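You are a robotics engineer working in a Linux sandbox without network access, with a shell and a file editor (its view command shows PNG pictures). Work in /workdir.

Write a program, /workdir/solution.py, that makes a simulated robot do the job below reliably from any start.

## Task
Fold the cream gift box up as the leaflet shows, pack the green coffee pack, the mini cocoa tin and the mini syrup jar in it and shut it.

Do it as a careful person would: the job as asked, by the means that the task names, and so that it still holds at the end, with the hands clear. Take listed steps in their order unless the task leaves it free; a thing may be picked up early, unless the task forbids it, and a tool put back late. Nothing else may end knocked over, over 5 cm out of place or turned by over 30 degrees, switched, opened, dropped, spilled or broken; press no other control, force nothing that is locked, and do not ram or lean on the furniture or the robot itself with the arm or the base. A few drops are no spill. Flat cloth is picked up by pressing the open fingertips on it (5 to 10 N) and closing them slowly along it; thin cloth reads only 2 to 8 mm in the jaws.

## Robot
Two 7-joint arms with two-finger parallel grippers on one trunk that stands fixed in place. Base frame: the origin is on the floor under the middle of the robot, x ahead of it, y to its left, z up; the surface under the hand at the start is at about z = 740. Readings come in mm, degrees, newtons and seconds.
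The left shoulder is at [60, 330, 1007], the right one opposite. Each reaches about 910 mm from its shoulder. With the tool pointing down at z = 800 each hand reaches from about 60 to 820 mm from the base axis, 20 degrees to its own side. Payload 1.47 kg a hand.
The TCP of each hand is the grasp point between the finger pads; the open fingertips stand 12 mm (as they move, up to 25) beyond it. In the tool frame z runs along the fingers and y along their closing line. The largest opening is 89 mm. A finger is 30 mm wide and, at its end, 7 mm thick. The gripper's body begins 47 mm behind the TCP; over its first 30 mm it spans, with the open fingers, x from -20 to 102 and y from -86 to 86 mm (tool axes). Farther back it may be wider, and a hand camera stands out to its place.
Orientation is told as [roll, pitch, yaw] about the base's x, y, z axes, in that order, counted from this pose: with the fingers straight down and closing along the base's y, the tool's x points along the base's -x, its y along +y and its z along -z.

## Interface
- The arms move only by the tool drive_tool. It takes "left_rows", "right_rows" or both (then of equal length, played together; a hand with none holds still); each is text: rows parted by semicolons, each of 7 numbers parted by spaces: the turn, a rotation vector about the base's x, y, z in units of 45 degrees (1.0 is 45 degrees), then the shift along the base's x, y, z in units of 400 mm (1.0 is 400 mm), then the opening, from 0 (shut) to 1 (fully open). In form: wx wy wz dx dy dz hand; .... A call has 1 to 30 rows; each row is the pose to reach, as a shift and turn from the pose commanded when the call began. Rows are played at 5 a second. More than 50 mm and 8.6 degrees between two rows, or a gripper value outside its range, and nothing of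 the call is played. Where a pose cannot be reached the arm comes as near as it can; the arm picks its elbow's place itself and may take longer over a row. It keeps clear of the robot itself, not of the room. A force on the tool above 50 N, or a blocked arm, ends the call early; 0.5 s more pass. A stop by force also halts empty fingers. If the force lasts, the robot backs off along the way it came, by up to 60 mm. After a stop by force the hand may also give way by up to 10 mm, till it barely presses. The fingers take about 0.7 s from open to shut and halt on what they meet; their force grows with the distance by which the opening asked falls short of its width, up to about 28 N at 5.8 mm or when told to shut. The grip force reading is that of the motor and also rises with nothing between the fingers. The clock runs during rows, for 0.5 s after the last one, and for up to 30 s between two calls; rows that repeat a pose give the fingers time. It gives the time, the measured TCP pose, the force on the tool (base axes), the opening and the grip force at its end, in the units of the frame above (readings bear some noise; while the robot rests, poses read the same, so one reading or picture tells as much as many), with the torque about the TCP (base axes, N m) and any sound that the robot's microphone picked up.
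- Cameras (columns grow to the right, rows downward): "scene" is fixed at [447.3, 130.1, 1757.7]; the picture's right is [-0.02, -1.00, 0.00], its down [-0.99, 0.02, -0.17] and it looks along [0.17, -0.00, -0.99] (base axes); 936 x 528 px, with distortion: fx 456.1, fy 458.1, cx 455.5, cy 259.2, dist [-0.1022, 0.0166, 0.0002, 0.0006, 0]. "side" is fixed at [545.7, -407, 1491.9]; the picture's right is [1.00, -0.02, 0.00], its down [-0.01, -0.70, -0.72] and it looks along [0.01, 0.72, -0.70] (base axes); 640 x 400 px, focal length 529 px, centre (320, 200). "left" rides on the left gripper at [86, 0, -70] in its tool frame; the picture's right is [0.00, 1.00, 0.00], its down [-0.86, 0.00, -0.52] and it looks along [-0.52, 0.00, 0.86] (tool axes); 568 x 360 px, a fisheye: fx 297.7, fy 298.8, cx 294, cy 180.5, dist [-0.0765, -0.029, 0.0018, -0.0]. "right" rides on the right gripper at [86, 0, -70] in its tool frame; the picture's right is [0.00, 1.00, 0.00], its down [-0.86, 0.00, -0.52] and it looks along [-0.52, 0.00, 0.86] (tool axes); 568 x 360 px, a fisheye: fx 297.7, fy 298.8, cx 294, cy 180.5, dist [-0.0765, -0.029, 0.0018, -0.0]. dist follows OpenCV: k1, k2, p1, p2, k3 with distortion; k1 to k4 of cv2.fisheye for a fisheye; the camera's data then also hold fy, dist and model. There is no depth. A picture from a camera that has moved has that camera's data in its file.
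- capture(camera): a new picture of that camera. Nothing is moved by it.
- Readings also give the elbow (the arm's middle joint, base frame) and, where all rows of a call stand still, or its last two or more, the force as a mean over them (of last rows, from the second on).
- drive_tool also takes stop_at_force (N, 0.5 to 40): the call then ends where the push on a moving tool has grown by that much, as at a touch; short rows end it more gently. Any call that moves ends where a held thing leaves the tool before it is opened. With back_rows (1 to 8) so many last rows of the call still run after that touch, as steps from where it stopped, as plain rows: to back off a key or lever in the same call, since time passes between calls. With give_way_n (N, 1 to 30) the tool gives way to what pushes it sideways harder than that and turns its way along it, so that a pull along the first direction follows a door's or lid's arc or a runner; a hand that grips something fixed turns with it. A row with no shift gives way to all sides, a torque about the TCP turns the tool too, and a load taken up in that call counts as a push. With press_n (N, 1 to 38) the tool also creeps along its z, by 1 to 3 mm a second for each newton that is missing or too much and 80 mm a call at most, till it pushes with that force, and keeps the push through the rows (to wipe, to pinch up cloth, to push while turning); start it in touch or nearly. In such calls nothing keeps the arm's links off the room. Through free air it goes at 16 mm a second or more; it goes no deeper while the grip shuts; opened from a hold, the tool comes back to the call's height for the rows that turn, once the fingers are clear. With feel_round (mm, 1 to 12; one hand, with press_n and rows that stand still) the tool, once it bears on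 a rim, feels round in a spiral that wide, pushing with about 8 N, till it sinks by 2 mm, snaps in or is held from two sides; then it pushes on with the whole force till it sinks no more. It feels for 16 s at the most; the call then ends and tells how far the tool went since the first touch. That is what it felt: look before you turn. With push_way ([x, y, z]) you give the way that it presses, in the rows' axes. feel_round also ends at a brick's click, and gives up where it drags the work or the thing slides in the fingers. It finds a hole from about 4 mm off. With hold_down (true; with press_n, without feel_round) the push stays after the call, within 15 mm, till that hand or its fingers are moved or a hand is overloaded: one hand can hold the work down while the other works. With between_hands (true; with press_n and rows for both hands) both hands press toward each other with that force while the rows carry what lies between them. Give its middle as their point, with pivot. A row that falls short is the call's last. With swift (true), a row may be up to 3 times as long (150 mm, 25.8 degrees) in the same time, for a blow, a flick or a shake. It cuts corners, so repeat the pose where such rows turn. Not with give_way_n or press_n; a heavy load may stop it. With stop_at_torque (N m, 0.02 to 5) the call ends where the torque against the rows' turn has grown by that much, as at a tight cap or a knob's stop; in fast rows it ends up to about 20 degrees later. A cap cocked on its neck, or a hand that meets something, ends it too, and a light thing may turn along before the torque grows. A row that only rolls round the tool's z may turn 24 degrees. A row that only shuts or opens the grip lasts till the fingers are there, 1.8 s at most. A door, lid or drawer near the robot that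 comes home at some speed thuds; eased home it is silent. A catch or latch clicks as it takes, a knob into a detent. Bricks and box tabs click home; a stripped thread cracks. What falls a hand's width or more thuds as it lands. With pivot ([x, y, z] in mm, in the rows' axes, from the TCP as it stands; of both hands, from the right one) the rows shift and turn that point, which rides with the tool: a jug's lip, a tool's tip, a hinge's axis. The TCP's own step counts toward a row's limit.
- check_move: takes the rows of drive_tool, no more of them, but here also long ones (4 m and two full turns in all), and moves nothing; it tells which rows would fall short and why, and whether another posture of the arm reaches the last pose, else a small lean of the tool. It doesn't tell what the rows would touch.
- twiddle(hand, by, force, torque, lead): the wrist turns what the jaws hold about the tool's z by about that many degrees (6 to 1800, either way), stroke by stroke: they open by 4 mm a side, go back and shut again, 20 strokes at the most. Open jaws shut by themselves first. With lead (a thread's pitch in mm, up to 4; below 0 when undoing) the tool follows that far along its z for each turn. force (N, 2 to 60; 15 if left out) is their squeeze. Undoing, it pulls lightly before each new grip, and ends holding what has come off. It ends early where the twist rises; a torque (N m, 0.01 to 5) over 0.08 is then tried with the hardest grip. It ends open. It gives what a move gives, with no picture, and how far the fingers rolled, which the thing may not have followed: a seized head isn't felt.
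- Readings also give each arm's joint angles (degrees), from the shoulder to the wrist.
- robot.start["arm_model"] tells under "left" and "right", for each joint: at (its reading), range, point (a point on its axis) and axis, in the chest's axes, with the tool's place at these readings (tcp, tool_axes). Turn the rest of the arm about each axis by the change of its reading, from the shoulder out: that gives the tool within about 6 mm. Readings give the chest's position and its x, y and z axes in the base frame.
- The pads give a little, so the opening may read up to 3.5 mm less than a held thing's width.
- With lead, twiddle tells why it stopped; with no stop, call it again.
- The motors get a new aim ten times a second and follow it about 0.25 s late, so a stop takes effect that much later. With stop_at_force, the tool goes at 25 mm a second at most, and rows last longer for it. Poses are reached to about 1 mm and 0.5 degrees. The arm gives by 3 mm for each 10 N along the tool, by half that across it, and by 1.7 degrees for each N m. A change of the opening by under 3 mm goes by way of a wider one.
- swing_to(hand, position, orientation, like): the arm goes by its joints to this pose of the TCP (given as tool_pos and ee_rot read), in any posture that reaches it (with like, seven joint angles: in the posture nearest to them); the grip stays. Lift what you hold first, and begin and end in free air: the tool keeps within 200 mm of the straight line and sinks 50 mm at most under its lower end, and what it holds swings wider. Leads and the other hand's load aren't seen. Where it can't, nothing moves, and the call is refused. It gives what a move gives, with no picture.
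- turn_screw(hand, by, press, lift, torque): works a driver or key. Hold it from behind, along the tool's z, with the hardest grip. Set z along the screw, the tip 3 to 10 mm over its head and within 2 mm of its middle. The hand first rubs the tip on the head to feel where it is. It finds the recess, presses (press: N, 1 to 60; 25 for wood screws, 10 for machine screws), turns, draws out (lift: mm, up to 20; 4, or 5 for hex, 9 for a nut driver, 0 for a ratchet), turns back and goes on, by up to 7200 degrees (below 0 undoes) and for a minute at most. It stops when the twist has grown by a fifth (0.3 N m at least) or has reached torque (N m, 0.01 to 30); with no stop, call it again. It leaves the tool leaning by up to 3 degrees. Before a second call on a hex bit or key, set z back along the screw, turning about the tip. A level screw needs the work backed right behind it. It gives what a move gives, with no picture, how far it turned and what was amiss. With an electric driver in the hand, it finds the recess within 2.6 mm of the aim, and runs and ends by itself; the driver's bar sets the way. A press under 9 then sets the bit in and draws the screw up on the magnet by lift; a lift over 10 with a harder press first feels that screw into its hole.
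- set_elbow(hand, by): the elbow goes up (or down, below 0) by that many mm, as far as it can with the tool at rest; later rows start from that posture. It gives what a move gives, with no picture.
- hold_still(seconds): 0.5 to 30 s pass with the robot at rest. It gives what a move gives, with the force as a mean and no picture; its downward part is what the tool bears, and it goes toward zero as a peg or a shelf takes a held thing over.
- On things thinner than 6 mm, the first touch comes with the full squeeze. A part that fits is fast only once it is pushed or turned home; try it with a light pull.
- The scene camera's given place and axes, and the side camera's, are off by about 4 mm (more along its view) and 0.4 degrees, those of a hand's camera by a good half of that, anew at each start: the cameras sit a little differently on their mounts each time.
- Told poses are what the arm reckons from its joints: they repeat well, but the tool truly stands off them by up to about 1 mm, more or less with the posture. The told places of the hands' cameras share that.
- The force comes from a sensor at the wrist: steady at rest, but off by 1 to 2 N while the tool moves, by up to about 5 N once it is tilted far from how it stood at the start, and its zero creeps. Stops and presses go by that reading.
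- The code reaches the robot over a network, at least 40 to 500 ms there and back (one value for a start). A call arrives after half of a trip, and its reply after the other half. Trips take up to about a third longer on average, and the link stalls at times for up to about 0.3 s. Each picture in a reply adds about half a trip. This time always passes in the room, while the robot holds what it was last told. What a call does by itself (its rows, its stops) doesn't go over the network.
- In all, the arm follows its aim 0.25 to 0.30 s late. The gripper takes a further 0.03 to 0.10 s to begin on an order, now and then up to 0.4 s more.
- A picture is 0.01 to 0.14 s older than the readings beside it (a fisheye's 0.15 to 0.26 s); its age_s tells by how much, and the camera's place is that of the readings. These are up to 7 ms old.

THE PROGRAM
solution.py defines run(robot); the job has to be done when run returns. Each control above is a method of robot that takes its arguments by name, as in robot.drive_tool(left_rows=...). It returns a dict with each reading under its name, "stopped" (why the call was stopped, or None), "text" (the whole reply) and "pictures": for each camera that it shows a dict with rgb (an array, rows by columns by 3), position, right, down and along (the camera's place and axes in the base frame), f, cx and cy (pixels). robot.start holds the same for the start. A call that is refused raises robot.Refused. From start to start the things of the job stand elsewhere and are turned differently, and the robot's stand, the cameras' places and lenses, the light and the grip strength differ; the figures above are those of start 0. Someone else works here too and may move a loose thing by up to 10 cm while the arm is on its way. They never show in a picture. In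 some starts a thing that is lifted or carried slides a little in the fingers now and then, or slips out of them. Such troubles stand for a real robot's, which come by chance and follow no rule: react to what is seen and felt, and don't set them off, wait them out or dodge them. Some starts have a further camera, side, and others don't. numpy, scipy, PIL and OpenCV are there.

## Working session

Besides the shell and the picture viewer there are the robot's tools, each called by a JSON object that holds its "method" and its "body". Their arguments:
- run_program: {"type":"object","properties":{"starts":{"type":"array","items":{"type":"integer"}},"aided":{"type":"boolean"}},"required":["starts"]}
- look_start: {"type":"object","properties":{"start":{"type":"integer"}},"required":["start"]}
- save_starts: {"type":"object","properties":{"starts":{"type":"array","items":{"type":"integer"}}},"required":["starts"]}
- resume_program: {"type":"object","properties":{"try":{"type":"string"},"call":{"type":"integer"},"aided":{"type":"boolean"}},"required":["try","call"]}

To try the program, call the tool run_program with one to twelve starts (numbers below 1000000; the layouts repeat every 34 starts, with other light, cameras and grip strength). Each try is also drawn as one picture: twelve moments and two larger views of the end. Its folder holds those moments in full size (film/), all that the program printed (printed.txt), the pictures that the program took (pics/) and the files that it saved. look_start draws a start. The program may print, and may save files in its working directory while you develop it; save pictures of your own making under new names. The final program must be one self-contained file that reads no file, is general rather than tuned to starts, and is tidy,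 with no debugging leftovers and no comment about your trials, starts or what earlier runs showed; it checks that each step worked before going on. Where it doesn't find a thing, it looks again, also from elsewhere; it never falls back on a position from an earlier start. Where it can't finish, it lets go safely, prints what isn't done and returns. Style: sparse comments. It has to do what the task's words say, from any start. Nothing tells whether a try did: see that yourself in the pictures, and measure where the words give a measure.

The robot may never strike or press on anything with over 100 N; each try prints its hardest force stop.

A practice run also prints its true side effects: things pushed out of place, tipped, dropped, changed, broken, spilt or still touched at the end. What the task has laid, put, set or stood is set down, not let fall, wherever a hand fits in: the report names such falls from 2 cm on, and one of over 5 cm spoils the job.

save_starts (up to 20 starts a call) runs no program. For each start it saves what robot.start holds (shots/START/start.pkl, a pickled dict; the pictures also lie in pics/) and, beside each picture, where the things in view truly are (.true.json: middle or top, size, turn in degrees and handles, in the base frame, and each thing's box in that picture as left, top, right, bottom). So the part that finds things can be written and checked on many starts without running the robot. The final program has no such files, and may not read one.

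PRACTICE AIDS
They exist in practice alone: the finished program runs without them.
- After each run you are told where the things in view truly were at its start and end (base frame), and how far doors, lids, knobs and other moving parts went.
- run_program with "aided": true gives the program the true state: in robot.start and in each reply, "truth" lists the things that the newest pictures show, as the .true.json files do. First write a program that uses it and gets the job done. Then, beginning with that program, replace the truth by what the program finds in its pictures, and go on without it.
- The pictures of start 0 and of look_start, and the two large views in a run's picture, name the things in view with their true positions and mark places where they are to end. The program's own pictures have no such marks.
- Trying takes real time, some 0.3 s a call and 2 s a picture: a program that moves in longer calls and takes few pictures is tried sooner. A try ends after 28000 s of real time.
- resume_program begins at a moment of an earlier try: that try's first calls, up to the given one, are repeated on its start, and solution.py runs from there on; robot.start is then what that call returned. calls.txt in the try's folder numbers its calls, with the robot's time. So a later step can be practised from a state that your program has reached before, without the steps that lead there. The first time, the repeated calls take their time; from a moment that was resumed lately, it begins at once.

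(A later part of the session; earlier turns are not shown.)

```bash
cd /workdir && cat dev/eyes.py dev/shim.py; cat mk.sh rs.sh lg.sh mon.sh
```

```text
# The blank, in the frame of its base: x toward the lid, y to the left. Hinges lie at half the card's thickness.
CARD, HALF_DEPTH, HALF_WIDTH, HEIGHT = 2.6, 51.4, 93.2, 51.1
EAR_HINGE, LID, WING_HINGE = 90., 99.7, 82.


def mirrored(half):
    return half + [(x, -y) for x, y in half[::-1]]


def panels():
    """Name, parent, hinge point, hinge axis and outline of each panel of the flat blank."""
    top = HALF_DEPTH + HEIGHT
    yield 'base', None, (0, 0), X, mirrored([(-52, 93.2), (52, 93.2)])
    yield 'front', 'base', (-HALF_DEPTH, 0), Y, mirrored([(-91, 3), (-94, 8), (-102, 11), (-102, 91), (-51, 91)])
    yield 'back', 'base', (HALF_DEPTH, 0), -Y, mirrored([(51, 90), (top, 90)])
    yield 'lid', 'back', (top, 0), -Y, mirrored([(top, 82), (top + LID, 82)])
    yield 'tuck', 'lid', (top + LID, 0), -Y, mirrored([(202, 77), (227, 77), (237, 74.3), (244.3, 67), (247, 57)])
    for side, hand in HAND.items():
        for name, parent, hinge, outline in (
                ('front ear', 'front', EAR_HINGE, [(-54, 90), (-54, 138), (-85, 138), (-99, 114), (-100, 90)]),
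                ('back ear', 'back', EAR_HINGE, [(54, 90), (54, 138), (85, 138), (99, 114), (100, 90)]),
                ('wall', 'base', HALF_WIDTH, [(-52.5, 93), (-52.5, 144.3), (52.5, 144.3), (52.5, 93)]),
                ('rim', hand + ' wall', 144.3, [(-52, 144), (-49, 151.1), (49, 151.1), (52, 144)]),
                ('inner wall', hand + ' rim', 151.1, [(-49, 151), (-46, 201.5), (46, 201.5), (49, 151)]),
                ('wing', 'lid', WING_HINGE, [(106, 82), (110, 95), (120, 105), (150, 124), (181, 124), (196, 82)])):
            yield hand + ' ' + name, parent, (0, side * hinge), side * X, [(x, side * y) for x, y in outline]


def card_shape(angles, loose=()):
    """The faces of the box with its creases at these angles, each with whether it hangs on no loose crease."""
    placed, firm, faces = {None: WORLD}, {None: True}, []
    for name, parent, hinge, axis, outline in panels():
        hinge, turn = np.array([*hinge, CARD / 2]), rot(axis, angles.get(name, 0))
        placed[name], firm[name] = placed[parent].sub(hinge - turn @ hinge, turn), firm[parent] and name not in loose
        faces += [(placed[name].out([(x, y, z) for x, y in outline]), firm[name]) for z in (0, CARD)]
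    return faces


def prism(outline, height):
    low, high = (np.array([(x, y, z) for x, y in outline], float) for z in (0, height))
    sides = [np.array([low[k - 1], low[k], high[k], high[k - 1]]) for k in range(len(low))]
    return [(face, True) for face in [low, high] + sides]


def ring(face, step):
    """Points along the edges of a face, and the way each edge runs."""
    points, ways = [], []
    for a, b in zip(face, np.roll(face, -1, 0)):
        n = int(np.linalg.norm(b - a) / step) + 1
        points += [a + (b - a) * (k + .5) / n for k in range(n)]
        ways += [unit(b - a)] * n
    return np.array(points), np.array(ways)


def yellowness(rgb):
    """Low on the blue table and higher on everything that lies on it, in light and shade alike."""
    level = np.log(rgb + 6)
    return (level[..., 0] + level[..., 1]) / 2 - level[..., 2]


class View:
    """A picture. The mount is the camera's error: a shift (mm) and a turn (degrees) in its own axes."""

    def __init__(self, picture, mount):
        self.data, self.mount = picture, mount
        self.rgb = picture['rgb'].astype(np.float32)
        self.told = Frame(picture['position'], np.stack([picture[k] for k in ('right', 'down', 'along')], 1))

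    def pixels(self, points):
        camera = self.told.sub(self.mount[:3], Rotation.from_rotvec(np.radians(self.mount[3:])).as_matrix())
        x, y, z = np.moveaxis(camera.into(points), -1, 0)
        k = self.data.get('dist', np.zeros(5))
        off = np.hypot(x, y) + 1e-9
        if self.data.get('model') == 'fisheye':
            r = np.minimum(np.arctan2(off, z), 1.3)
            gain = r * np.polyval([*k[3::-1], 1], r * r) / off
            x, y = x * gain, y * gain
        else:
            z = np.maximum(z, off / 1.7)
            x, y, r2 = x / z, y / z, (off / z) ** 2
            gain = np.polyval([k[4], k[1], k[0], 1], r2)
            x, y = (x * gain + 2 * k[2] * x * y + k[3] * (r2 + 2 * x * x), y * gain + 2 * k[3] * x * y + k[2] * (r2 + 2 * y * y))
        f = self.data['f']
        return np.stack([f * x + self.data['cx'], self.data.get('fy', f) * y + self.data['cy']], -1)

    def read(self, pixels, image=None):
        """The values at a two-dimensional array of pixels; NaN outside the picture."""
        image = self.rgb if image is None else image
        return cv2.remap(image, pixels.astype(np.float32), None, cv2.INTER_LINEAR, borderValue=(np.nan,) * 4)

    def cover(self, faces, frame):
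        mask = np.zeros(self.rgb.shape[:2], np.uint8)
        for face, _ in faces:
            corners = np.concatenate([np.linspace(a, b, 5)[:-1] for a, b in zip(face, np.roll(face, -1, 0))])
            cv2.fillPoly(mask, [(self.pixels(frame.out(corners)) * 16).astype(np.int32)], 1, shift=4)
        return mask.astype(np.float32)

    def contour(self, faces, frame):
        """The points of the trusted faces that lie on the silhouette, their pixels and the outward normals there."""
        points, ways = (np.concatenate(k) for k in zip(*[ring(face, 6) for face, sure in faces if sure]))
        at = self.pixels(frame.out(points))
        way = self.pixels(frame.out(points + ways)) - at
        normal = way[:, ::-1] * [1, -1] / (np.linalg.norm(way, axis=1, keepdims=True) + 1e-9)
        covered = self.read(at[:, None] + normal[:, None] * np.array([-3, -1.2, 1.2, 3])[:, None], self.cover(faces, frame))
        behind, ahead = covered[:, :2].mean(1), covered[:, 2:].mean(1)
        keep = np.abs(behind - ahead) > .85
        return points[keep], at[keep], (normal * np.sign(behind - ahead)[:, None])[keep]

    def edges(self, faces, frame, reach):
        """Where the silhouette's points truly meet the table, within reach (mm); and how many were looked for."""
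        points, at, normal = self.contour(faces, frame)
        if not len(points):
            return points, at, normal, 0
        n = int(reach * self.data['f'] / np.linalg.norm(self.told.o - frame.o)) + 2
        steps = np.arange(-n - 4, n + 5)
        rgb = self.read(at[:, None] + normal[:, None] * steps[:, None])
        yellow = ndimage.uniform_filter1d(np.nan_to_num(yellowness(rgb), nan=9), 3)
        inside, outside = yellow[:, 1:-7], yellow[:, 7:-1]
        table = np.percentile(outside.min(1), 25)
        fall = np.where((outside < table + .25) & (inside < 3), np.minimum(inside - outside, .5), 0)
        linear = np.nan_to_num(rgb[..., :2].mean(-1) - np.exp(table) * rgb[..., 2])
        slope = np.maximum(linear[:, 3:-5] - linear[:, 5:-3], 0) * (fall > .22)
        best = np.argmax(fall * (1 + slope / (slope.max(1, keepdims=True) + 1)) - .1 * np.abs(steps[4:-4]) / n, 1)
        weight = slope ** 2 * (np.abs(np.arange(2 * n + 1) - best[:, None]) <= 2)
        found = weight.sum(1) > 0
        shift = weight @ steps[4:-4] / (weight.sum(1) + 1e-9)
        return points[found], (at + normal * shift[:, None])[found], normal[found], len(points)


def met(views, faces, frame):
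    """How many points of the silhouette lie on edges that only the trusted faces account for."""
    hits = 0
    for view in views:
        points, at, normal, _ = view.edges(faces, frame, 3)
        if len(points):
            pixels, others = view.pixels(frame.out(points)), view.cover([face for face in faces if not face[1]], frame)
            own = view.read((pixels - 2 * normal)[None], others)[0] < .5
            hits += (own & (np.abs(((pixels - at) * normal).sum(1)) < 1.5)).sum()
    return hits


def fit(views, faces, frame, reach=12., calibrate=False):
    """Lays a shape's silhouette on the pictures. Gives its frame and the share of the silhouette that was met."""
    mounts = list({id(view.mount): view.mount for view in views}.values()) if calibrate else []
    doubt = np.tile([3, 3, 3, .3, .3, .3], len(mounts))
    for far in (reach, reach / 2, 3, 2):
        seen = [view.edges(faces, frame, far) for view in views]

        def misses(x):
            for mount, value in zip(mounts, x[3:].reshape(-1, 6)):
                mount[:] = value
            pose = Frame.flat(*x[:3])
            return np.concatenate([((view.pixels(pose.out(points)) - at) * normal).sum(1)
                                   for view, (points, at, normal, _) in zip(views, seen)])

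        def cost(x):
            e = misses(x) / (.5 + far / 6)
            return np.r_[np.sign(e) * np.sqrt(np.log1p(e * e)), (x[:3] - start[:3]) / 4, 2 * x[3:] / doubt]

        start = np.concatenate([frame.o[:2], [frame.yaw], *mounts])
        x = optimize.least_squares(cost, start, max_nfev=15).x
        frame, e = Frame.flat(*x[:3]), misses(x)
    return frame, (np.abs(e) < 1.5).sum() / max(sum(k[3] for k in seen), 1)


class Chart:
    """A picture redrawn on a level plane: rows run along x, columns along y."""
    CELL = 3.
    CORNER = np.array([120., -420.])
    POINTS = CORNER + CELL * np.moveaxis(np.mgrid[:380, :380], 0, -1)

    def __init__(self, view, height=0.):
        self.view = view
        self.pixels = view.pixels(np.dstack([self.POINTS, np.full(self.POINTS.shape[:2], TABLE + height)]))
        self.rgb = view.read(self.pixels, cv2.GaussianBlur(view.rgb, (0, 0), .7))
        yellow, red = yellowness(self.rgb), np.log((self.rgb[..., 0] + 6) / (self.rgb[..., 1] + 6))
        lit = np.where(self.rgb.max(-1) > 25, yellow, np.nan)[70:260, 130:330]
        table = yellow < np.nanpercentile(lit, 8) + .1
        self.yellow, self.red = yellow - np.median(yellow[table]), red - np.median(red[table])
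        self.blue = self.yellow < .14

    def edges(self):
        """The blue table's front, right and left edge."""
        blue = ndimage.binary_opening(self.blue, iterations=3)
        rows, columns = (np.flatnonzero(blue.sum(axis) > 25) for axis in (1, 0))
        return (*self.POINTS[rows[0], columns[0]] - self.CELL / 2, self.POINTS[0, columns[-1], 1])

    def within(self, front, right, left, depth):
        x, y = np.moveaxis(self.POINTS, -1, 0)
        return (x > front) & (x < front + depth) & (y > right) & (y < left)

    def cover(self, faces, frame):
        return self.view.read(self.pixels, self.view.cover(faces, frame)) > .5

    def shadow(self, faces, frame, margin=4):
        return ndimage.binary_dilation(self.cover(faces, frame), iterations=margin)

    def leaflet(self, front, right, left):
        """The middle of the leaflet's foot, with x running away from it."""
        sheet = [(np.array(mirrored([(0, 212), (65, 212)])) @ [[1, 0, 1.85], [0, 1, 0]], True)]
        allowed = self.within(front + 300, right + 150, left - 150, 300)
        return self.search(sheet, np.array([front + 440, (left + right) / 2]), range(-30, 31, 2), allowed).sub([-4, 0, 0])

    def spot(self, item, allowed):
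        """Where the most of an item's colour lies amid blue, if there is enough of it."""
        colour = ndimage.uniform_filter((item.colour(self.yellow, self.red) & allowed).astype(float), 13)
        blue = self.blue.astype(float)
        around = (ndimage.uniform_filter(blue, 37) * 37 ** 2 - ndimage.uniform_filter(blue, 25) * 25 ** 2) / (37 ** 2 - 25 ** 2)
        score = ndimage.gaussian_filter(colour, 3) * (around > .3)
        return self.POINTS[np.unravel_index(score.argmax(), score.shape)] if score.max() > item.share else None

    def tint(self, item, card):
        """Where an item's colour shows amid card, if there is enough of it. What is dark counts a little too."""
        level = np.log(self.rgb.mean(-1) + 6)
        yellow, red, level = (k - np.nanmedian(k[card]) for k in (self.yellow, self.red, level))
        colour = item.colour(yellow + .45, red + .28) & card
        return np.where(card, colour - .4 * level, 0) if colour.sum() > 20 else None

    def search(self, faces, near, yaws, allowed, image=None):
        """The frame at which a shape's silhouette best parts something from the table, or an image's high from its low."""
        image = np.nan_to_num(np.clip(self.yellow - .25, -.2, .2) if image is None else image).astype(np.float32)
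        cell, best = np.round((near - self.CORNER) / self.CELL).astype(int), (-np.inf, None)
        half = int(max(np.abs(face).max() for face, _ in faces) * 1.25 / self.CELL) + 6
        patch = np.dstack([self.POINTS[tuple(cell)] + self.CELL * np.moveaxis(np.mgrid[-half:half + 1, -half:half + 1], 0, -1),
                           np.full((2 * half + 1,) * 2, TABLE)])
        padded, pixels = np.pad(image, half), self.view.pixels(patch)
        for yaw in yaws:
            mask = np.nan_to_num(self.view.read(pixels, self.view.cover(faces, Frame.flat(*self.POINTS[tuple(cell)], yaw))))
            score = cv2.matchTemplate(padded, mask - cv2.GaussianBlur(mask, (0, 0), 4), cv2.TM_CCORR) * allowed
            if score.max() > best[0]:
                best = score.max(), Frame.flat(*self.POINTS[np.unravel_index(score.argmax(), score.shape)], yaw)
        return best[1]


class Item:
    """Something to pack: its size, its place in the box and its colour against the table's."""

    def __init__(self, name, size, slot, share, colour):
        self.name, self.size, self.slot, self.share, self.colour = name, size, slot, share, colour
        self.round = size[0] == size[1]
        self.radius = size[0] / 2 if self.round else np.hypot(*size[:2]) / 2
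        self.frame, self.packed, self.dropped, self.sightings = None, False, False, []
        corners = [(cos(a), sin(a)) for a in range(0, 360, 20)] if self.round else [(1, 1), (-1, 1), (-1, -1), (1, -1)]
        self.faces = prism(np.array(corners) * size[:2] / 2, size[2])


def goods():
    return [Item('coffee pack', (75, 42, 32), (4, -46), .3, lambda yellow, red: (yellow > .2) & (red < .2 * yellow)),
            Item('cocoa tin', (44, 44, 37), (22, 8), .07, lambda yellow, red: (red > .4) & (red > .8 * yellow)),
            Item('syrup jar', (40, 40, 40), (-15, 43), .12, lambda yellow, red: (yellow > .68) & (red < .58 * yellow))]


# ---- dev shim ----
import builtins, json, time
np.set_printoptions(precision=1,suppress=True,linewidth=200)
_log=open('log.txt','w')
_jl=open('joints.txt','w')
def print(*a): builtins.print(*a,file=_log,flush=True)
MODEL={'left': {'at': [-66.89, -62.67, 31.98, 135.38, 28.77, 101.67, 135.32], 'range': [[-175.0, 175.0], [-116.0, 118.0], [-175.0, 175.0], [-3.0, 181.0], [-175.0, 175.0], [-95.0, 178.0], [-175.0, 175.0]], 'point': [[60.0, 330.0, 0.0], [60.0, 330.0, 0.0], [-42.2, 90.6, 134.5], [-8.6, 98.5, 174.1], [246.7, 297.7, 310.0], [246.7, 297.7, 310.0], [301.0, 350.9, 213.0]], 'axis': [[0.0, 0.0, -1.0], [-0.9198, 0.3925, 0.0], [0.3487, 0.8171, -0.4592], [-0.6847, 0.5566, 0.4705], [-0.6977, -0.6872, -0.2025], [-0.7016, 0.7126, -0.001], [-0.0009, 0.0006, 1.0]], 'slides': [False, False, False, False, False, False, False], 'tcp': [301.1, 350.8, 63.2], 'tool_axes': [[-1.0, 0.0021, -0.0009], [0.0021, 1.0, -0.0006], [0.0009, -0.0006, -1.0]]}, 'right': {'at': [36.18, 12.6, 6.88, 90.8, -1.54, 76.71, -136.75], 'range': [[-175.0, 175.0], [-116.0, 118.0], [-175.0, 175.0], [-3.0, 181.0], [-175.0, 175.0], [-95.0, 178.0], [-175.0, 175.0]], 'point': [[60.0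, -330.0, 0.0], [60.0, -330.0, 0.0], [111.6, -292.3, 285.9], [148.9, -257.2, 274.6], [406.1, -18.1, 271.1], [406.1, -18.1, 271.1], [461.5, 34.0, 174.1]], 'axis': [[0.0, 0.0, 1.0], [-0.5903, 0.8072, 0.0], [0.1761, 0.1288, 0.9759], [-0.6804, 0.7323, 0.0261], [0.7088, 0.6668, -0.2302], [-0.6852, 0.7284, -0.0001], [-0.0001, -0.0003, -1.0]], 'slides': [False, False, False, False, False, False, False], 'tcp': [461.4, 33.9, 24.3], 'tool_axes': [[-1.0, -0.0001, 0.0001], [-0.0001, 1.0, -0.0003], [-0.0001, -0.0003, -1.0]]}}
TRUTH={}; FRESH={}
class Spy:
    def __init__(s,robot):
        s.r=robot; s.start=dict(robot.start); s.start.setdefault('arm_model',MODEL); s.Refused=robot.Refused; s.n=0; s.t=s.start.get('t',0); s.note(s.start)
    def note(s,r):
        s.t=r.get('t',s.t)
        if 'left_joint angles' in r: _jl.write(json.dumps([s.n]+[r[h+k] for h in HANDS for k in('_joint angles','_tool_pos','_ee_rot','_elbow','_force','_finger_gap')])+'\n'); _jl.flush()
        if r.get('truth'):
            FRESH.clear()
            for t in r['truth']: k=t['name'].replace('cream gift box ',''); TRUTH[k]=FRESH[k]=t
        odd={k:v for k,v in r.items() if k not in('text','truth','pictures','t','stopped','arm_model','taken','age_s') and not k.startswith(('head pan','left_','right_','chest','stops so far','stopped')) and 'joints allow' not in k}
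        if odd or r.get('stopped'): print('   ! call',s.n,(r.get('stopped') or '')[:90],str(odd)[:200])
    def __getattr__(s,name):
        def f(**kw):
            s.n+=1; r=getattr(s.r,name)(**kw); s.note(r)
            if name=='swing_to': print('   swing',kw['hand'],np.array(kw['like']).round(),np.array(r[kw['hand']+'_joint angles']).round(),r['t'])
            return r
        return f
PIV={'front wall':(-51.4,0),'back wall':(51.4,0),'left outer wall':(0,93.2),'right outer wall':(0,-93.2),'cream gift box':(0,0)}
def truebox():
    t=TRUTH['cream gift box']; P=[];Q=[]
    for k,uv in PIV.items():
        if k in FRESH: P.append(uv); Q.append(FRESH[k].get('pivot',FRESH[k]['centre'])[:2])
    yaw=t['yaw']+90
    if len(P)<3: return Frame.flat(*t['centre'][:2],yaw)
    P=np.array(P,float);Q=np.array(Q,float); p=P-P.mean(0); q=Q-Q.mean(0)
    y2=np.degrees(np.arctan2((p[:,0]*q[:,1]-p[:,1]*q[:,0]).sum(),(p*q).sum())); yaw=yaw+np.clip(wrap(y2-yaw),-.5,.5)*.7
    return Frame.flat(*(Q.mean(0)-rot(Z,yaw)[:2,:2]@P.mean(0)),yaw)
SHORT={'front wall':'F','back wall':'B','lid':'lid','tuck flap':'tuck'}
for s_,S_ in(('left','L'),('right','R')): SHORT.update({s_+' front ear':S_+'fe',s_+' back ear':S_+'be',s_+' outer wall':S_+'o',s_+' wall top':S_+'t',s_+' inner wall':S_+'i',s_+' lid wing':S_+'w'})
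def st(rig,tag,h=None,B=None):
    t=TRUTH.get('cream gift box')
    s='%s c%d t%.0f '%(tag,rig.robot.n,rig.robot.t)
    if h: s+='F%s gap%.1f/%.1f '%(rig.force(h) if B is None else B.R.T@rig.force(h),rig.gap(h),rig.reply.get(h+'_finger_force',0))
    if t: s+=' '.join('%s%s%.0f'%(v,'=' if k in FRESH else '~',TRUTH[k]['now']) for k,v in SHORT.items() if k in TRUTH and abs(TRUTH[k]['now'])>1.5)+' box%s %.0f t%s'%([int(c) for c in t['centre']],wrap(t['yaw']+90),t['tilt'])
    print(s)
def snap(rig,c,name):
    p=rig.robot.capture(camera=c)['pictures'][c]; cv2.imwrite(name+'.png',p['rgb'][...,::-1]); json.dump({k:(v.tolist() if hasattr(v,'tolist') else v) for k,v in p.items() if k!='rgb'},open(name+'.json','w')); return p

def note(rig,tag,h=None): st(rig,tag+(' '+h[0].upper() if h else ''),h)

import pickle, base64
def _fr(f): return f and (f.o.tolist(),f.R.tolist())
def save_state(site,name):
    r=site.rig
    pickle.dump(dict(step=name,n=r.robot.n,box=_fr(site.box),edges=site.edges,wall=r.wall,leaflet=_fr(r.leaflet),mounts={k:v.tolist() for k,v in site.mounts.items()},
        home=_fr(site.home),angles=site.angles,loose=site.loose,locked=site.locked,items=[(_fr(i.frame),i.packed) for i in site.items],held=r.held,cmd={h:(c[0].tolist(),c[1].tolist(),float(c[2])) for h,c in r.cmd.items()},truth=TRUTH),open('state_%d.pkl'%r.robot.n,'wb'))
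def load_state(robot,text):
    d=pickle.loads(base64.b64decode(text)); TRUTH.update(d['truth']); spy=Spy(robot); spy.n=d['n']; site=Site(Rig(spy)); r=site.rig
    fr=lambda f: f and Frame(f[0],np.array(f[1]))
    site.box,site.edges,r.wall,r.leaflet,site.angles,site.loose,r.held=fr(d['box']),d['edges'],d['wall'],fr(d['leaflet']),d['angles'],d['loose'],d['held']
    for k,v in d['mounts'].items(): site.mounts[k][:]=v
    for i,(f,p) in zip(site.items,d['items']): i.frame,i.packed=fr(f),p
    r.cmd={h:(np.array(c[0]),np.array(c[1]),c[2]) for h,c in d['cmd'].items()}
    site.locked=d.get('locked',set()); site.shape({}); site.home=fr(d.get('home')) or site.box
    return site,d['step']
_steps_for=steps_for
FIRST=LAST=None
def steps_for(site):
    steps=_steps_for(site); names=[n for n,_ in steps]
    steps=steps[names.index(FIRST) if FIRST else 0:names.index(LAST)+1 if LAST else None]
    def wrapped(name,step):
        def f():
            if hasattr(site.rig.robot,'n'): save_state(site,name)
            step()
            if name==LAST: save_state(site,(names+[''])[names.index(name)+1]); raise Done
        return f
    return [(n,wrapped(n,s)) for n,s in steps]
class Done(BaseException): pass
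VERB=False
_go=Rig.go
def _vgo(rig,h,*a,**k):
    _go(rig,h,*a,**k)
    if VERB:
        B=truebox() if TRUTH else WORLD
        st(rig,'   . %s %s'%(h[0].upper(),B.into(rig.point(h,tip(rig.gap(h))))),h)
DROPS={}
def _dgo(rig,h,*path,step=45.,turn=8.,touch=None):
    what=rig.held.get('left',[None])[0]
    if DROPS.get(what) and h=='left':
        B=truebox(); rows=dense([rig.cmd['left'],*path],step,turn); ys=[B.into(r[0])[1] for r in [rig.cmd['left']]+rows]; y=DROPS[what][0]
        if ys[0]>y>=ys[-1]:
            DROPS[what].pop(0); k=next(i for i,v in enumerate(ys[1:]) if v<=y); at=between(([rig.cmd['left']]+rows)[k],rows[k],(ys[k]-y)/(ys[k]-ys[k+1]))
            _vgo(rig,h,*rows[:k],at,step=step,turn=turn); g=rig.gap('left'); held=rig.held.pop('left'); rig.grip('left',g+10); rig.move('left',60*Z); rig.grip('left',0); print('DROPPED',what,y)
            raise Trouble('the %s slipped out of the fingers' % what)
    return _vgo(rig,h,*path,step=step,turn=turn,touch=touch)
Rig.go=_dgo
#!/bin/bash
# dev build: ./mk.sh ['last step'] ; ./rs.sh for resumes
cd /workdir; cat dev/core.py dev/eyes.py dev/site.py dev/opening.py dev/folding.py dev/packing.py dev/closing.py dev/main.py dev/shim.py > solution.py
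[ "$1" = base ] && exit
[ -n "$1" ] && echo "LAST='$1'" >> solution.py
cat >> solution.py <<'Q'
def run(robot):
    try: work(Site(Rig(Spy(robot))))
    except Done: pass
Q
python3 -m py_compile solution.py
#!/bin/bash
# ./rs.sh RUNDIR CALL ['last step' | -]   ('-': body of test(site,rig) from stdin)
cd /workdir; ./mk.sh base
echo "STATE='$(base64 -w0 runs/$1/state_$2.pkl)'" >> solution.py
if [ "$3" = - ]; then cat > tmp/run.txt; cat tmp/run.txt >> solution.py; cat >> solution.py <<'Q'
def run(robot):
    site,_=load_state(robot,STATE); test(site,site.rig)
Q
else [ -n "$3" ] && echo "LAST='$3'" >> solution.py
cat >> solution.py <<'Q'
def run(robot):
    global FIRST
    site,FIRST=load_state(robot,STATE)
    try: work(site)
    except Done: pass
Q
fi; python3 -m py_compile solution.py
#!/bin/bash
# ./lg.sh RUNDIR : trimmed log
sed 's/ F[=~].*box/ box/; s/ t0$//' runs/$1/log.txt | grep -v '^   swing' | cut -c1-${2:-170}
#!/bin/bash
# ./mon.sh RUNDIR name... : montage of pics/NAME.png into tmp/a.png
cd /workdir/runs/$1; shift; python3 - "$@" <<'P'
import cv2,sys,numpy as np,os
ims=[]
for n in sys.argv[1:]:
    f=[k for k in (n+'.png','pics/'+n+'.png','film/'+n+'.png') if os.path.exists(k)]
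    if not f: continue
    i=cv2.imread(f[0])
    if i.shape[0]==360: i=i[::-1,::-1]
    if i.shape[0]==528: i=i[100:400,230:710]
    i=cv2.resize(i,(512,320)).copy(); cv2.putText(i,n,(5,20),0,.7,(0,255,255),2); ims.append(i)
c=2 if len(ims)<=4 else 3
while len(ims)%c: ims.append(ims[0]*0)
cv2.imwrite('/workdir/tmp/a.png',np.vstack([np.hstack(ims[k:k+c]) for k in range(0,len(ims),c)]))
P
```

```bash
cd /workdir && cat dev/opening.py
```

```text
def lowest(R, gap):
    """How far the lowest fingertip corner lies below the tip's middle."""
    return -min((R @ [x, y, 0])[2] for x in (-15, 15) for y in (-gap / 2 - 6, gap / 2 + 6))


def leaning(side, camera, lean, toward=0.):
    """The hand leaning out to one side of the box, and toward its front."""
    return rot(Y, -toward) @ rot(X, -side * lean) @ tool(-Z, camera)


def pin_path(box, x, y, R):
    pin = box.at([x, y, CARD + 4 + lowest(R, 0)], R, 0)
    return [backed(pin, 60), pin]


class Lift:
    """Gets the fingers' narrow sides under the edge of the front wall, which lies flat, and raises it.

    One finger drags the edge up by friction; the other stays low and then takes it over."""
    GAP = 26

    def __init__(self, box, y, camera, lean):
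        self.edge, self.camera, self.lean, self.level = box.sub([-HALF_DEPTH - HEIGHT, y, 0]), camera, lean, 0.

    def pose(self, finger, x, z=0., lean=0., yaw=0., roll=0.):
        R = rot(Y, -lean) @ rot(Z, yaw) @ rot(X, roll) @ tool(-Z, self.camera * X)
        y = finger * (self.GAP / 2 + 3)
        corner = tip(self.GAP, 15 * self.camera, -y * self.camera)
        floor = lowest(R, self.GAP) + (R @ (corner - tip(self.GAP)))[2]
        return self.edge.at([x, y, self.level + max(z, floor)], R, self.GAP, corner)

    def low(self, x, z=0.):
        return self.pose(1, x, z, yaw=-4, roll=-.7)

    def swap(self, x):
        return [self.pose(1, x + .5 * k / 3, yaw=-4, roll=7.5 * k / 3) for k in (1, 2, 3)] + [
            self.pose(1, x + .5, roll=7.5), self.pose(-1, x + .5, yaw=6, roll=7.5)]

    def arc(self, x):
        path = []
        for a in (7, 10, 14, 19, 25, 32, 40, 50, 60, 70, 80):
            lean = np.interp(a, [4, 25, 60, 90], [0, self.lean, self.lean, 10])
            under, fade = np.interp(a, [10, 30, 60], [3, 5, 12]), max(0, 1 - a / 40)
            path.append(self.pose(-1, x * (.4 + .6 * fade) + HEIGHT * (1 - cos(a)) + under * sin(lean),
                                  HEIGHT * sin(a) - under * cos(lean), lean, 6 * fade, 7.5 * fade))
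        over = [self.pose(-1, HEIGHT + 2 - 38 * cos(a), 38 * sin(a), 10) for a in (95, 110, 123, 110, 90, 70, 50)]
        return path + over + [self.pose(-1, 5, 42, 12), self.pose(-1, 0, 75, 5)]

    def path(self):
        return [self.low(20, 45), self.low(-7)] + self.arc(5)[1::2]

    def sound(self, rig, h):
        """Takes the table's level from the top of the card, since the edge may overhang the table."""
        rig.go(h, self.low(20, 45), self.low(20, CARD + 3), step=25)
        start = rig.cmd[h][0][2]
        touch = rig.feel(h, -Z, 1.5, 7, .8)
        if touch is None:
            raise Trouble('the front wall was not felt')
        self.level = 3 - start + rig.cmd[h][0][2] + touch / 3 + .4
        note(rig, 'level %.1f' % self.level, h)

    def run(self, rig, h, push):
        rig.go(h, self.low(20, 8), self.low(-7, 8), self.low(-7, 3), self.low(-7), step=12)
        rest = rig.force(h)
        for x in np.arange(-1, 20, 1.5):
            rig.go(h, self.low(x), step=2.5)
            f = self.edge.R.T @ (rig.force(h) - rest)
            if -f[0] - .4 * max(f[2], 0) > push:
                note(rig, 'edge at %.1f' % x, h)
                rig.go(h, *self.swap(x), turn=3)
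                rig.go(h, *self.arc(x + .5), step=9, turn=5)
                return True
        rig.go(h, self.low(x, 45))
        return False


def plan_lift(site):
    """Which hand lifts the front wall and how, and how the other pins the base meanwhile."""
    rig, box, best = site.rig, site.box, None
    hands = sorted(HANDS, key=lambda h: -SIDE[h] * (-box.R[1, 0] - .3))
    for h, lean, camera in itertools.product(hands, (25, 14), (-1, 1)):
        away = box.R.T @ (SIDE[OTHER[h]] * Y - .4 * X)
        y = -36 if away[1] > 0 else 36
        lift = Lift(box, y, camera, lean)
        if site.clearance(lift.edge.out([[-20, -12, 0], [-20, 12, 0]])).min() < 22:
            lift = Lift(box, -y, camera, lean)
        plan = rig.choose(h, [lift.path()])
        if plan.least < (best[0] if best else 0):
            continue
        ways = sorted((-90, -60, -30, 0, 30, 60, 90), key=lambda a: -(rot(Z, a) @ X) @ away)
        pins = [pin_path(box, 10, 10 * sin(a), rot(Z, a) @ rot(Y, 35) @ tool(-Z, side)) for a in ways[:4] for side in (X, -Y, Y)]
        pin = rig.choose(OTHER[h], pins, plan)
        least = min(plan.least, pin.least) - (lean < 25) * 8
        if not best or least > best[0]:
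            best = least, h, lift, plan, pin.path
        if least > 18:
            break
    return best if best and best[0] > 4 else None


def draw_nearer(site):
    """Pushes a blank whose front wall faces away, and is out of reach, toward the robot by that wall's edge."""
    rig, box, outline = site.rig, site.box, site.outline()

    def free(shift):
        return site.clearance(box.out(outline + shift)).min() > 10 and box.out(shift + 55 * X)[0] > site.edges[0] + 60

    shifts = [shift for a in (0, -16, 16) for shift in itertools.takewhile(free, np.outer(range(30, 161, 10), rot(Z, a) @ X))]
    if not shifts:
        raise Trouble('neither hand can get at the front wall')
    shift = min(shifts, key=lambda shift: box.out(shift)[0] + abs(shift[1]))

    def path(camera, lean):
        R = rot(Y, lean) @ tool(-Z, camera * X)
        start = box.at([-HALF_DEPTH - HEIGHT - 29, -155 * shift[1] / shift[0], lowest(R, 46) + 4], R, 46)
        return [shifted(start, box.R @ by) for by in (46 * Z, 0 * Z, shift + 14 * X, shift + 130 * Z)]

    options = [(h, rig.choose(h, [path(camera, lean) for lean in (10, 20) for camera in (1, -1)])) for h in HANDS]
    h, plan = max(options, key=lambda option: option[1].score)
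    rig.go(h, rig.follow(h, plan).path[1], step=25)
    touch = rig.feel(h, -Z, 1.5, 9, .8)
    if touch is None:
        raise Trouble('the table was not felt')
    rig.move(h, Z * (touch / 3 + .3))
    rig.move(h, box.R @ (shift + 14 * X), step=10)
    rig.move(h, box.R @ [-10, 0, 60])
    site.place(box.sub(shift))
    rig.park(h)


def raise_front(site):
    rig = site.rig
    site.loose.add('front')
    site.shape({})
    for attempt in range(6):
        choice = plan_lift(site)
        if not choice:
            draw_nearer(site)
            site.locate(HANDS)
            continue
        _, h, lift, plan, pin = choice
        other = OTHER[h]
        rig.follow(h, plan)
        rig.enter(other, pin, beside=plan)
        done, box = False, site.box
        if site.locate() < 15:
            rig.go(other, pin[-1], step=25)
            rig.press(other, 39)
            if site.locate() < 15:
                lift.edge = site.box.sub(box.into(lift.edge.o))
                lift.sound(rig, h)
                done = lift.run(rig, h, 7) or lift.run(rig, h, 5)
                note(rig, 'lifted', h)
            rig.go(other, pin[-1], shifted(pin[-1], 10 * Z), step=6)
            rig.go(other, pin[0])
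        rig.park(other, h)
        site.locate(HANDS)
        if done:
            return site.confirm('front', 54, 30)
    raise Trouble('the front wall could not be raised')


SLOPES = 60, 75, 90


def home_of(site):
    """Where the box is folded: square to the robot, in easy reach of both hands and with room round it."""
    front, right, _ = site.edges
    spots = [Frame.flat(front + x, right + y, 0) for x in range(55, 280, 10) for y in (105, 120, 135)]
    reach = np.r_[site.outline(), [[u, 235, 0] for u in (-75, -20, 35, 95)], [[170, v, 0] for v in (-90, 0, 90, 150)]]
    return max(spots, key=lambda spot: 4 * min(site.clearance(spot.out(reach)).min(), 25)
               - .5 * abs(spot.o[1] - 60) - abs(spot.o[0] - 470))


def route(site, goal, turn):
    """Frames along which the blank slides clear of other things to a goal, and the least clearance on the way."""
    start, cell, turns = site.box, 14., max(1, round(abs(turn) / 5))
    front, right, _ = site.edges
    outline = site.outline()
    outlines = [outline @ rot(Z, goal.yaw - turn * k / turns).T for k in range(turns + 1)]
    scale = np.array([cell, cell, 2.5 * abs(turn) / turns])

    @functools.cache
    def room(node):
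        middle = goal.o + [cell * node[0], cell * node[1], 0]
        return min(site.clearance(middle + outlines[node[2]]).min(), middle[0] - front - 20, middle[1] - right - 20)

    first = (*np.round((start.o - goal.o)[:2] / cell).astype(int), turns)
    heap, came = [(0, 0, first, None)], {}
    while (0, 0, 0) not in came:
        _, cost, node, before = heapq.heappop(heap)
        if node in came:
            continue
        came[node] = before
        for step in itertools.product((-1, 0, 1), (-1, 0, 1), (0, -1)):
            to = tuple(a + b for a, b in zip(node, step))
            if to not in came and to[2] >= 0:
                total = cost + np.linalg.norm(scale * step) + .15 * np.clip(25 - room(to), 0, 40) ** 2
                heapq.heappush(heap, (total + 1.3 * np.linalg.norm(scale * to), total, to, node))
    nodes = [(0, 0, 0)]
    while came[nodes[-1]]:
        nodes.append(came[nodes[-1]])
    smooth = ndimage.uniform_filter1d(np.array(nodes[::-1], float), 3, axis=0)[2:-1:2]
    frames = [Frame.flat(*goal.o[:2] + cell * node[:2], goal.yaw - turn * node[2] / turns) for node in smooth]
    return frames + [goal], min(map(room, nodes[:max(len(nodes) - 3, 1)]))


def front_grip(box, y, camera, gap=0., lean=0.):
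    """Fingers astride the front wall where it stands upright."""
    R = leaning(camera, camera * Y, lean)
    return box.at([-HALF_DEPTH, y, CARD / 2 + 13 + lowest(R, 0)], R, gap)


def front_catch(box, y, camera, rest, slope):
    """Fingers at a slope close on the front wall. They follow its edge, which would jam on a pad."""
    R = rot(Y, slope - 90) @ tool(-Z, camera * Y)

    def astride(wall, play):
        across = 38 * np.tan(np.radians(slope - wall))
        gap = abs(across) + CARD + play
        u, v, w = [-HALF_DEPTH - HEIGHT * cos(wall), y, CARD / 2 + HEIGHT * sin(wall)] + rot(Y, slope - 90) @ [across / 2, 0, -38]
        return box.at([u, v, max(w, 6 + lowest(R, gap) - 4 * cos(slope))], R, gap)

    return [backed(astride(rest, 18), 65), astride(rest, 18), *[astride(wall, 6) for wall in np.linspace(rest, slope, 4)]]


def leaned(box, grip, angle):
    """The hand that holds the front wall, with that wall at an angle."""
    return turned(grip, box.out([-HALF_DEPTH, 0, CARD / 2]), box.R @ Y, angle - 90)


def tipped(box, grip, angle):
    """The hand that holds the front wall, with the base raised about its back edge."""
    return shifted(grip, box.R @ [1 - cos(angle), 0, sin(angle)] * 2 * HALF_DEPTH)


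def plan_carry(site, home):
    """A hand, its grip and the frames through which it takes the blank: all the way home if it can."""
    rig, box = site.rig, site.box
    turn = wrap(home.yaw - box.yaw)
    routes = [route(site, home, t) for t in [turn] + [turn - 360 * np.sign(turn)] * int(abs(turn) > 140)]
    routes.sort(key=lambda found: -min(found[1], 15))
    options = []
    for part in (1, .6, .3):
        for (frames, room), (h, y, camera) in itertools.product(routes, (
                ('right', -60, -1), ('right', 60, 1), ('left', 60, 1), ('left', -60, -1), ('right', -60, 1), ('left', 60, -1))):
            frames = frames[:max(1, round(part * len(frames)))]
            path = [front_grip(frame, y, camera) for frame in [box] + frames]
            last = (h, y, camera) == ('right', -60, -1) and frames[-1] is home
            if last:
                grip = path[-1]
                path += [*[tipped(home, grip, a) for a in (45, 90, 45)], grip, leaned(home, grip, 45), grip]
            elif len(routes[0][0]) < 3:
                continue
            plan = rig.choose(h, [front_catch(box, y, camera, site.angles['front'], slope) + path for slope in SLOPES], enough=15)
            options.append((min(plan.least, 15) + min(room, 10) + 10 * part + 3 * last, h, y, camera, frames, plan, last))
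            if plan.least > 15 and room > 5:
                return options[-1][1:]
    return max(options, key=lambda option: option[0])[1:]


def bring_home(site):
    """Takes the box by its front wall to where it is folded. The right hand ends holding that wall upright."""
    rig = site.rig
    for attempt in range(8):
        site.locate(HANDS)
        site.confirm('front', 54, 30)
        site.spot_items(site.look('scene'))
        h, y, camera, frames, plan, last = plan_carry(site, home_of(site))
        rig.follow(h, plan)
        if site.locate() > 8:
            continue
        catch = front_catch(site.box, y, camera, site.angles['front'], SLOPES[plan.number])
        rig.go(h, catch[1], step=25, touch=15)
        rig.go(h, *catch[2:], step=8, turn=5)
        rig.take(h, 'front wall', 1.2, 5)
        rig.go(h, *[front_grip(frame, y, camera) for frame in [site.box] + frames], step=15, turn=5)
        rig.bear(h, 2)
        site.place(frames[-1])
        site.shape({'front': 90})
        if last:
            site.look_from(site.box.out([60, 150, 0]), [X, rot(Z, 45) @ X, Y, -Y], 200)
            if site.locate() < 20:
                return
        rig.held.pop(h)
        rig.go(h, *front_catch(site.box, y, camera, 54, 90)[::-1], step=8)
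        rig.park(h)
    raise Trouble('the box could not be brought to a place for folding')
```

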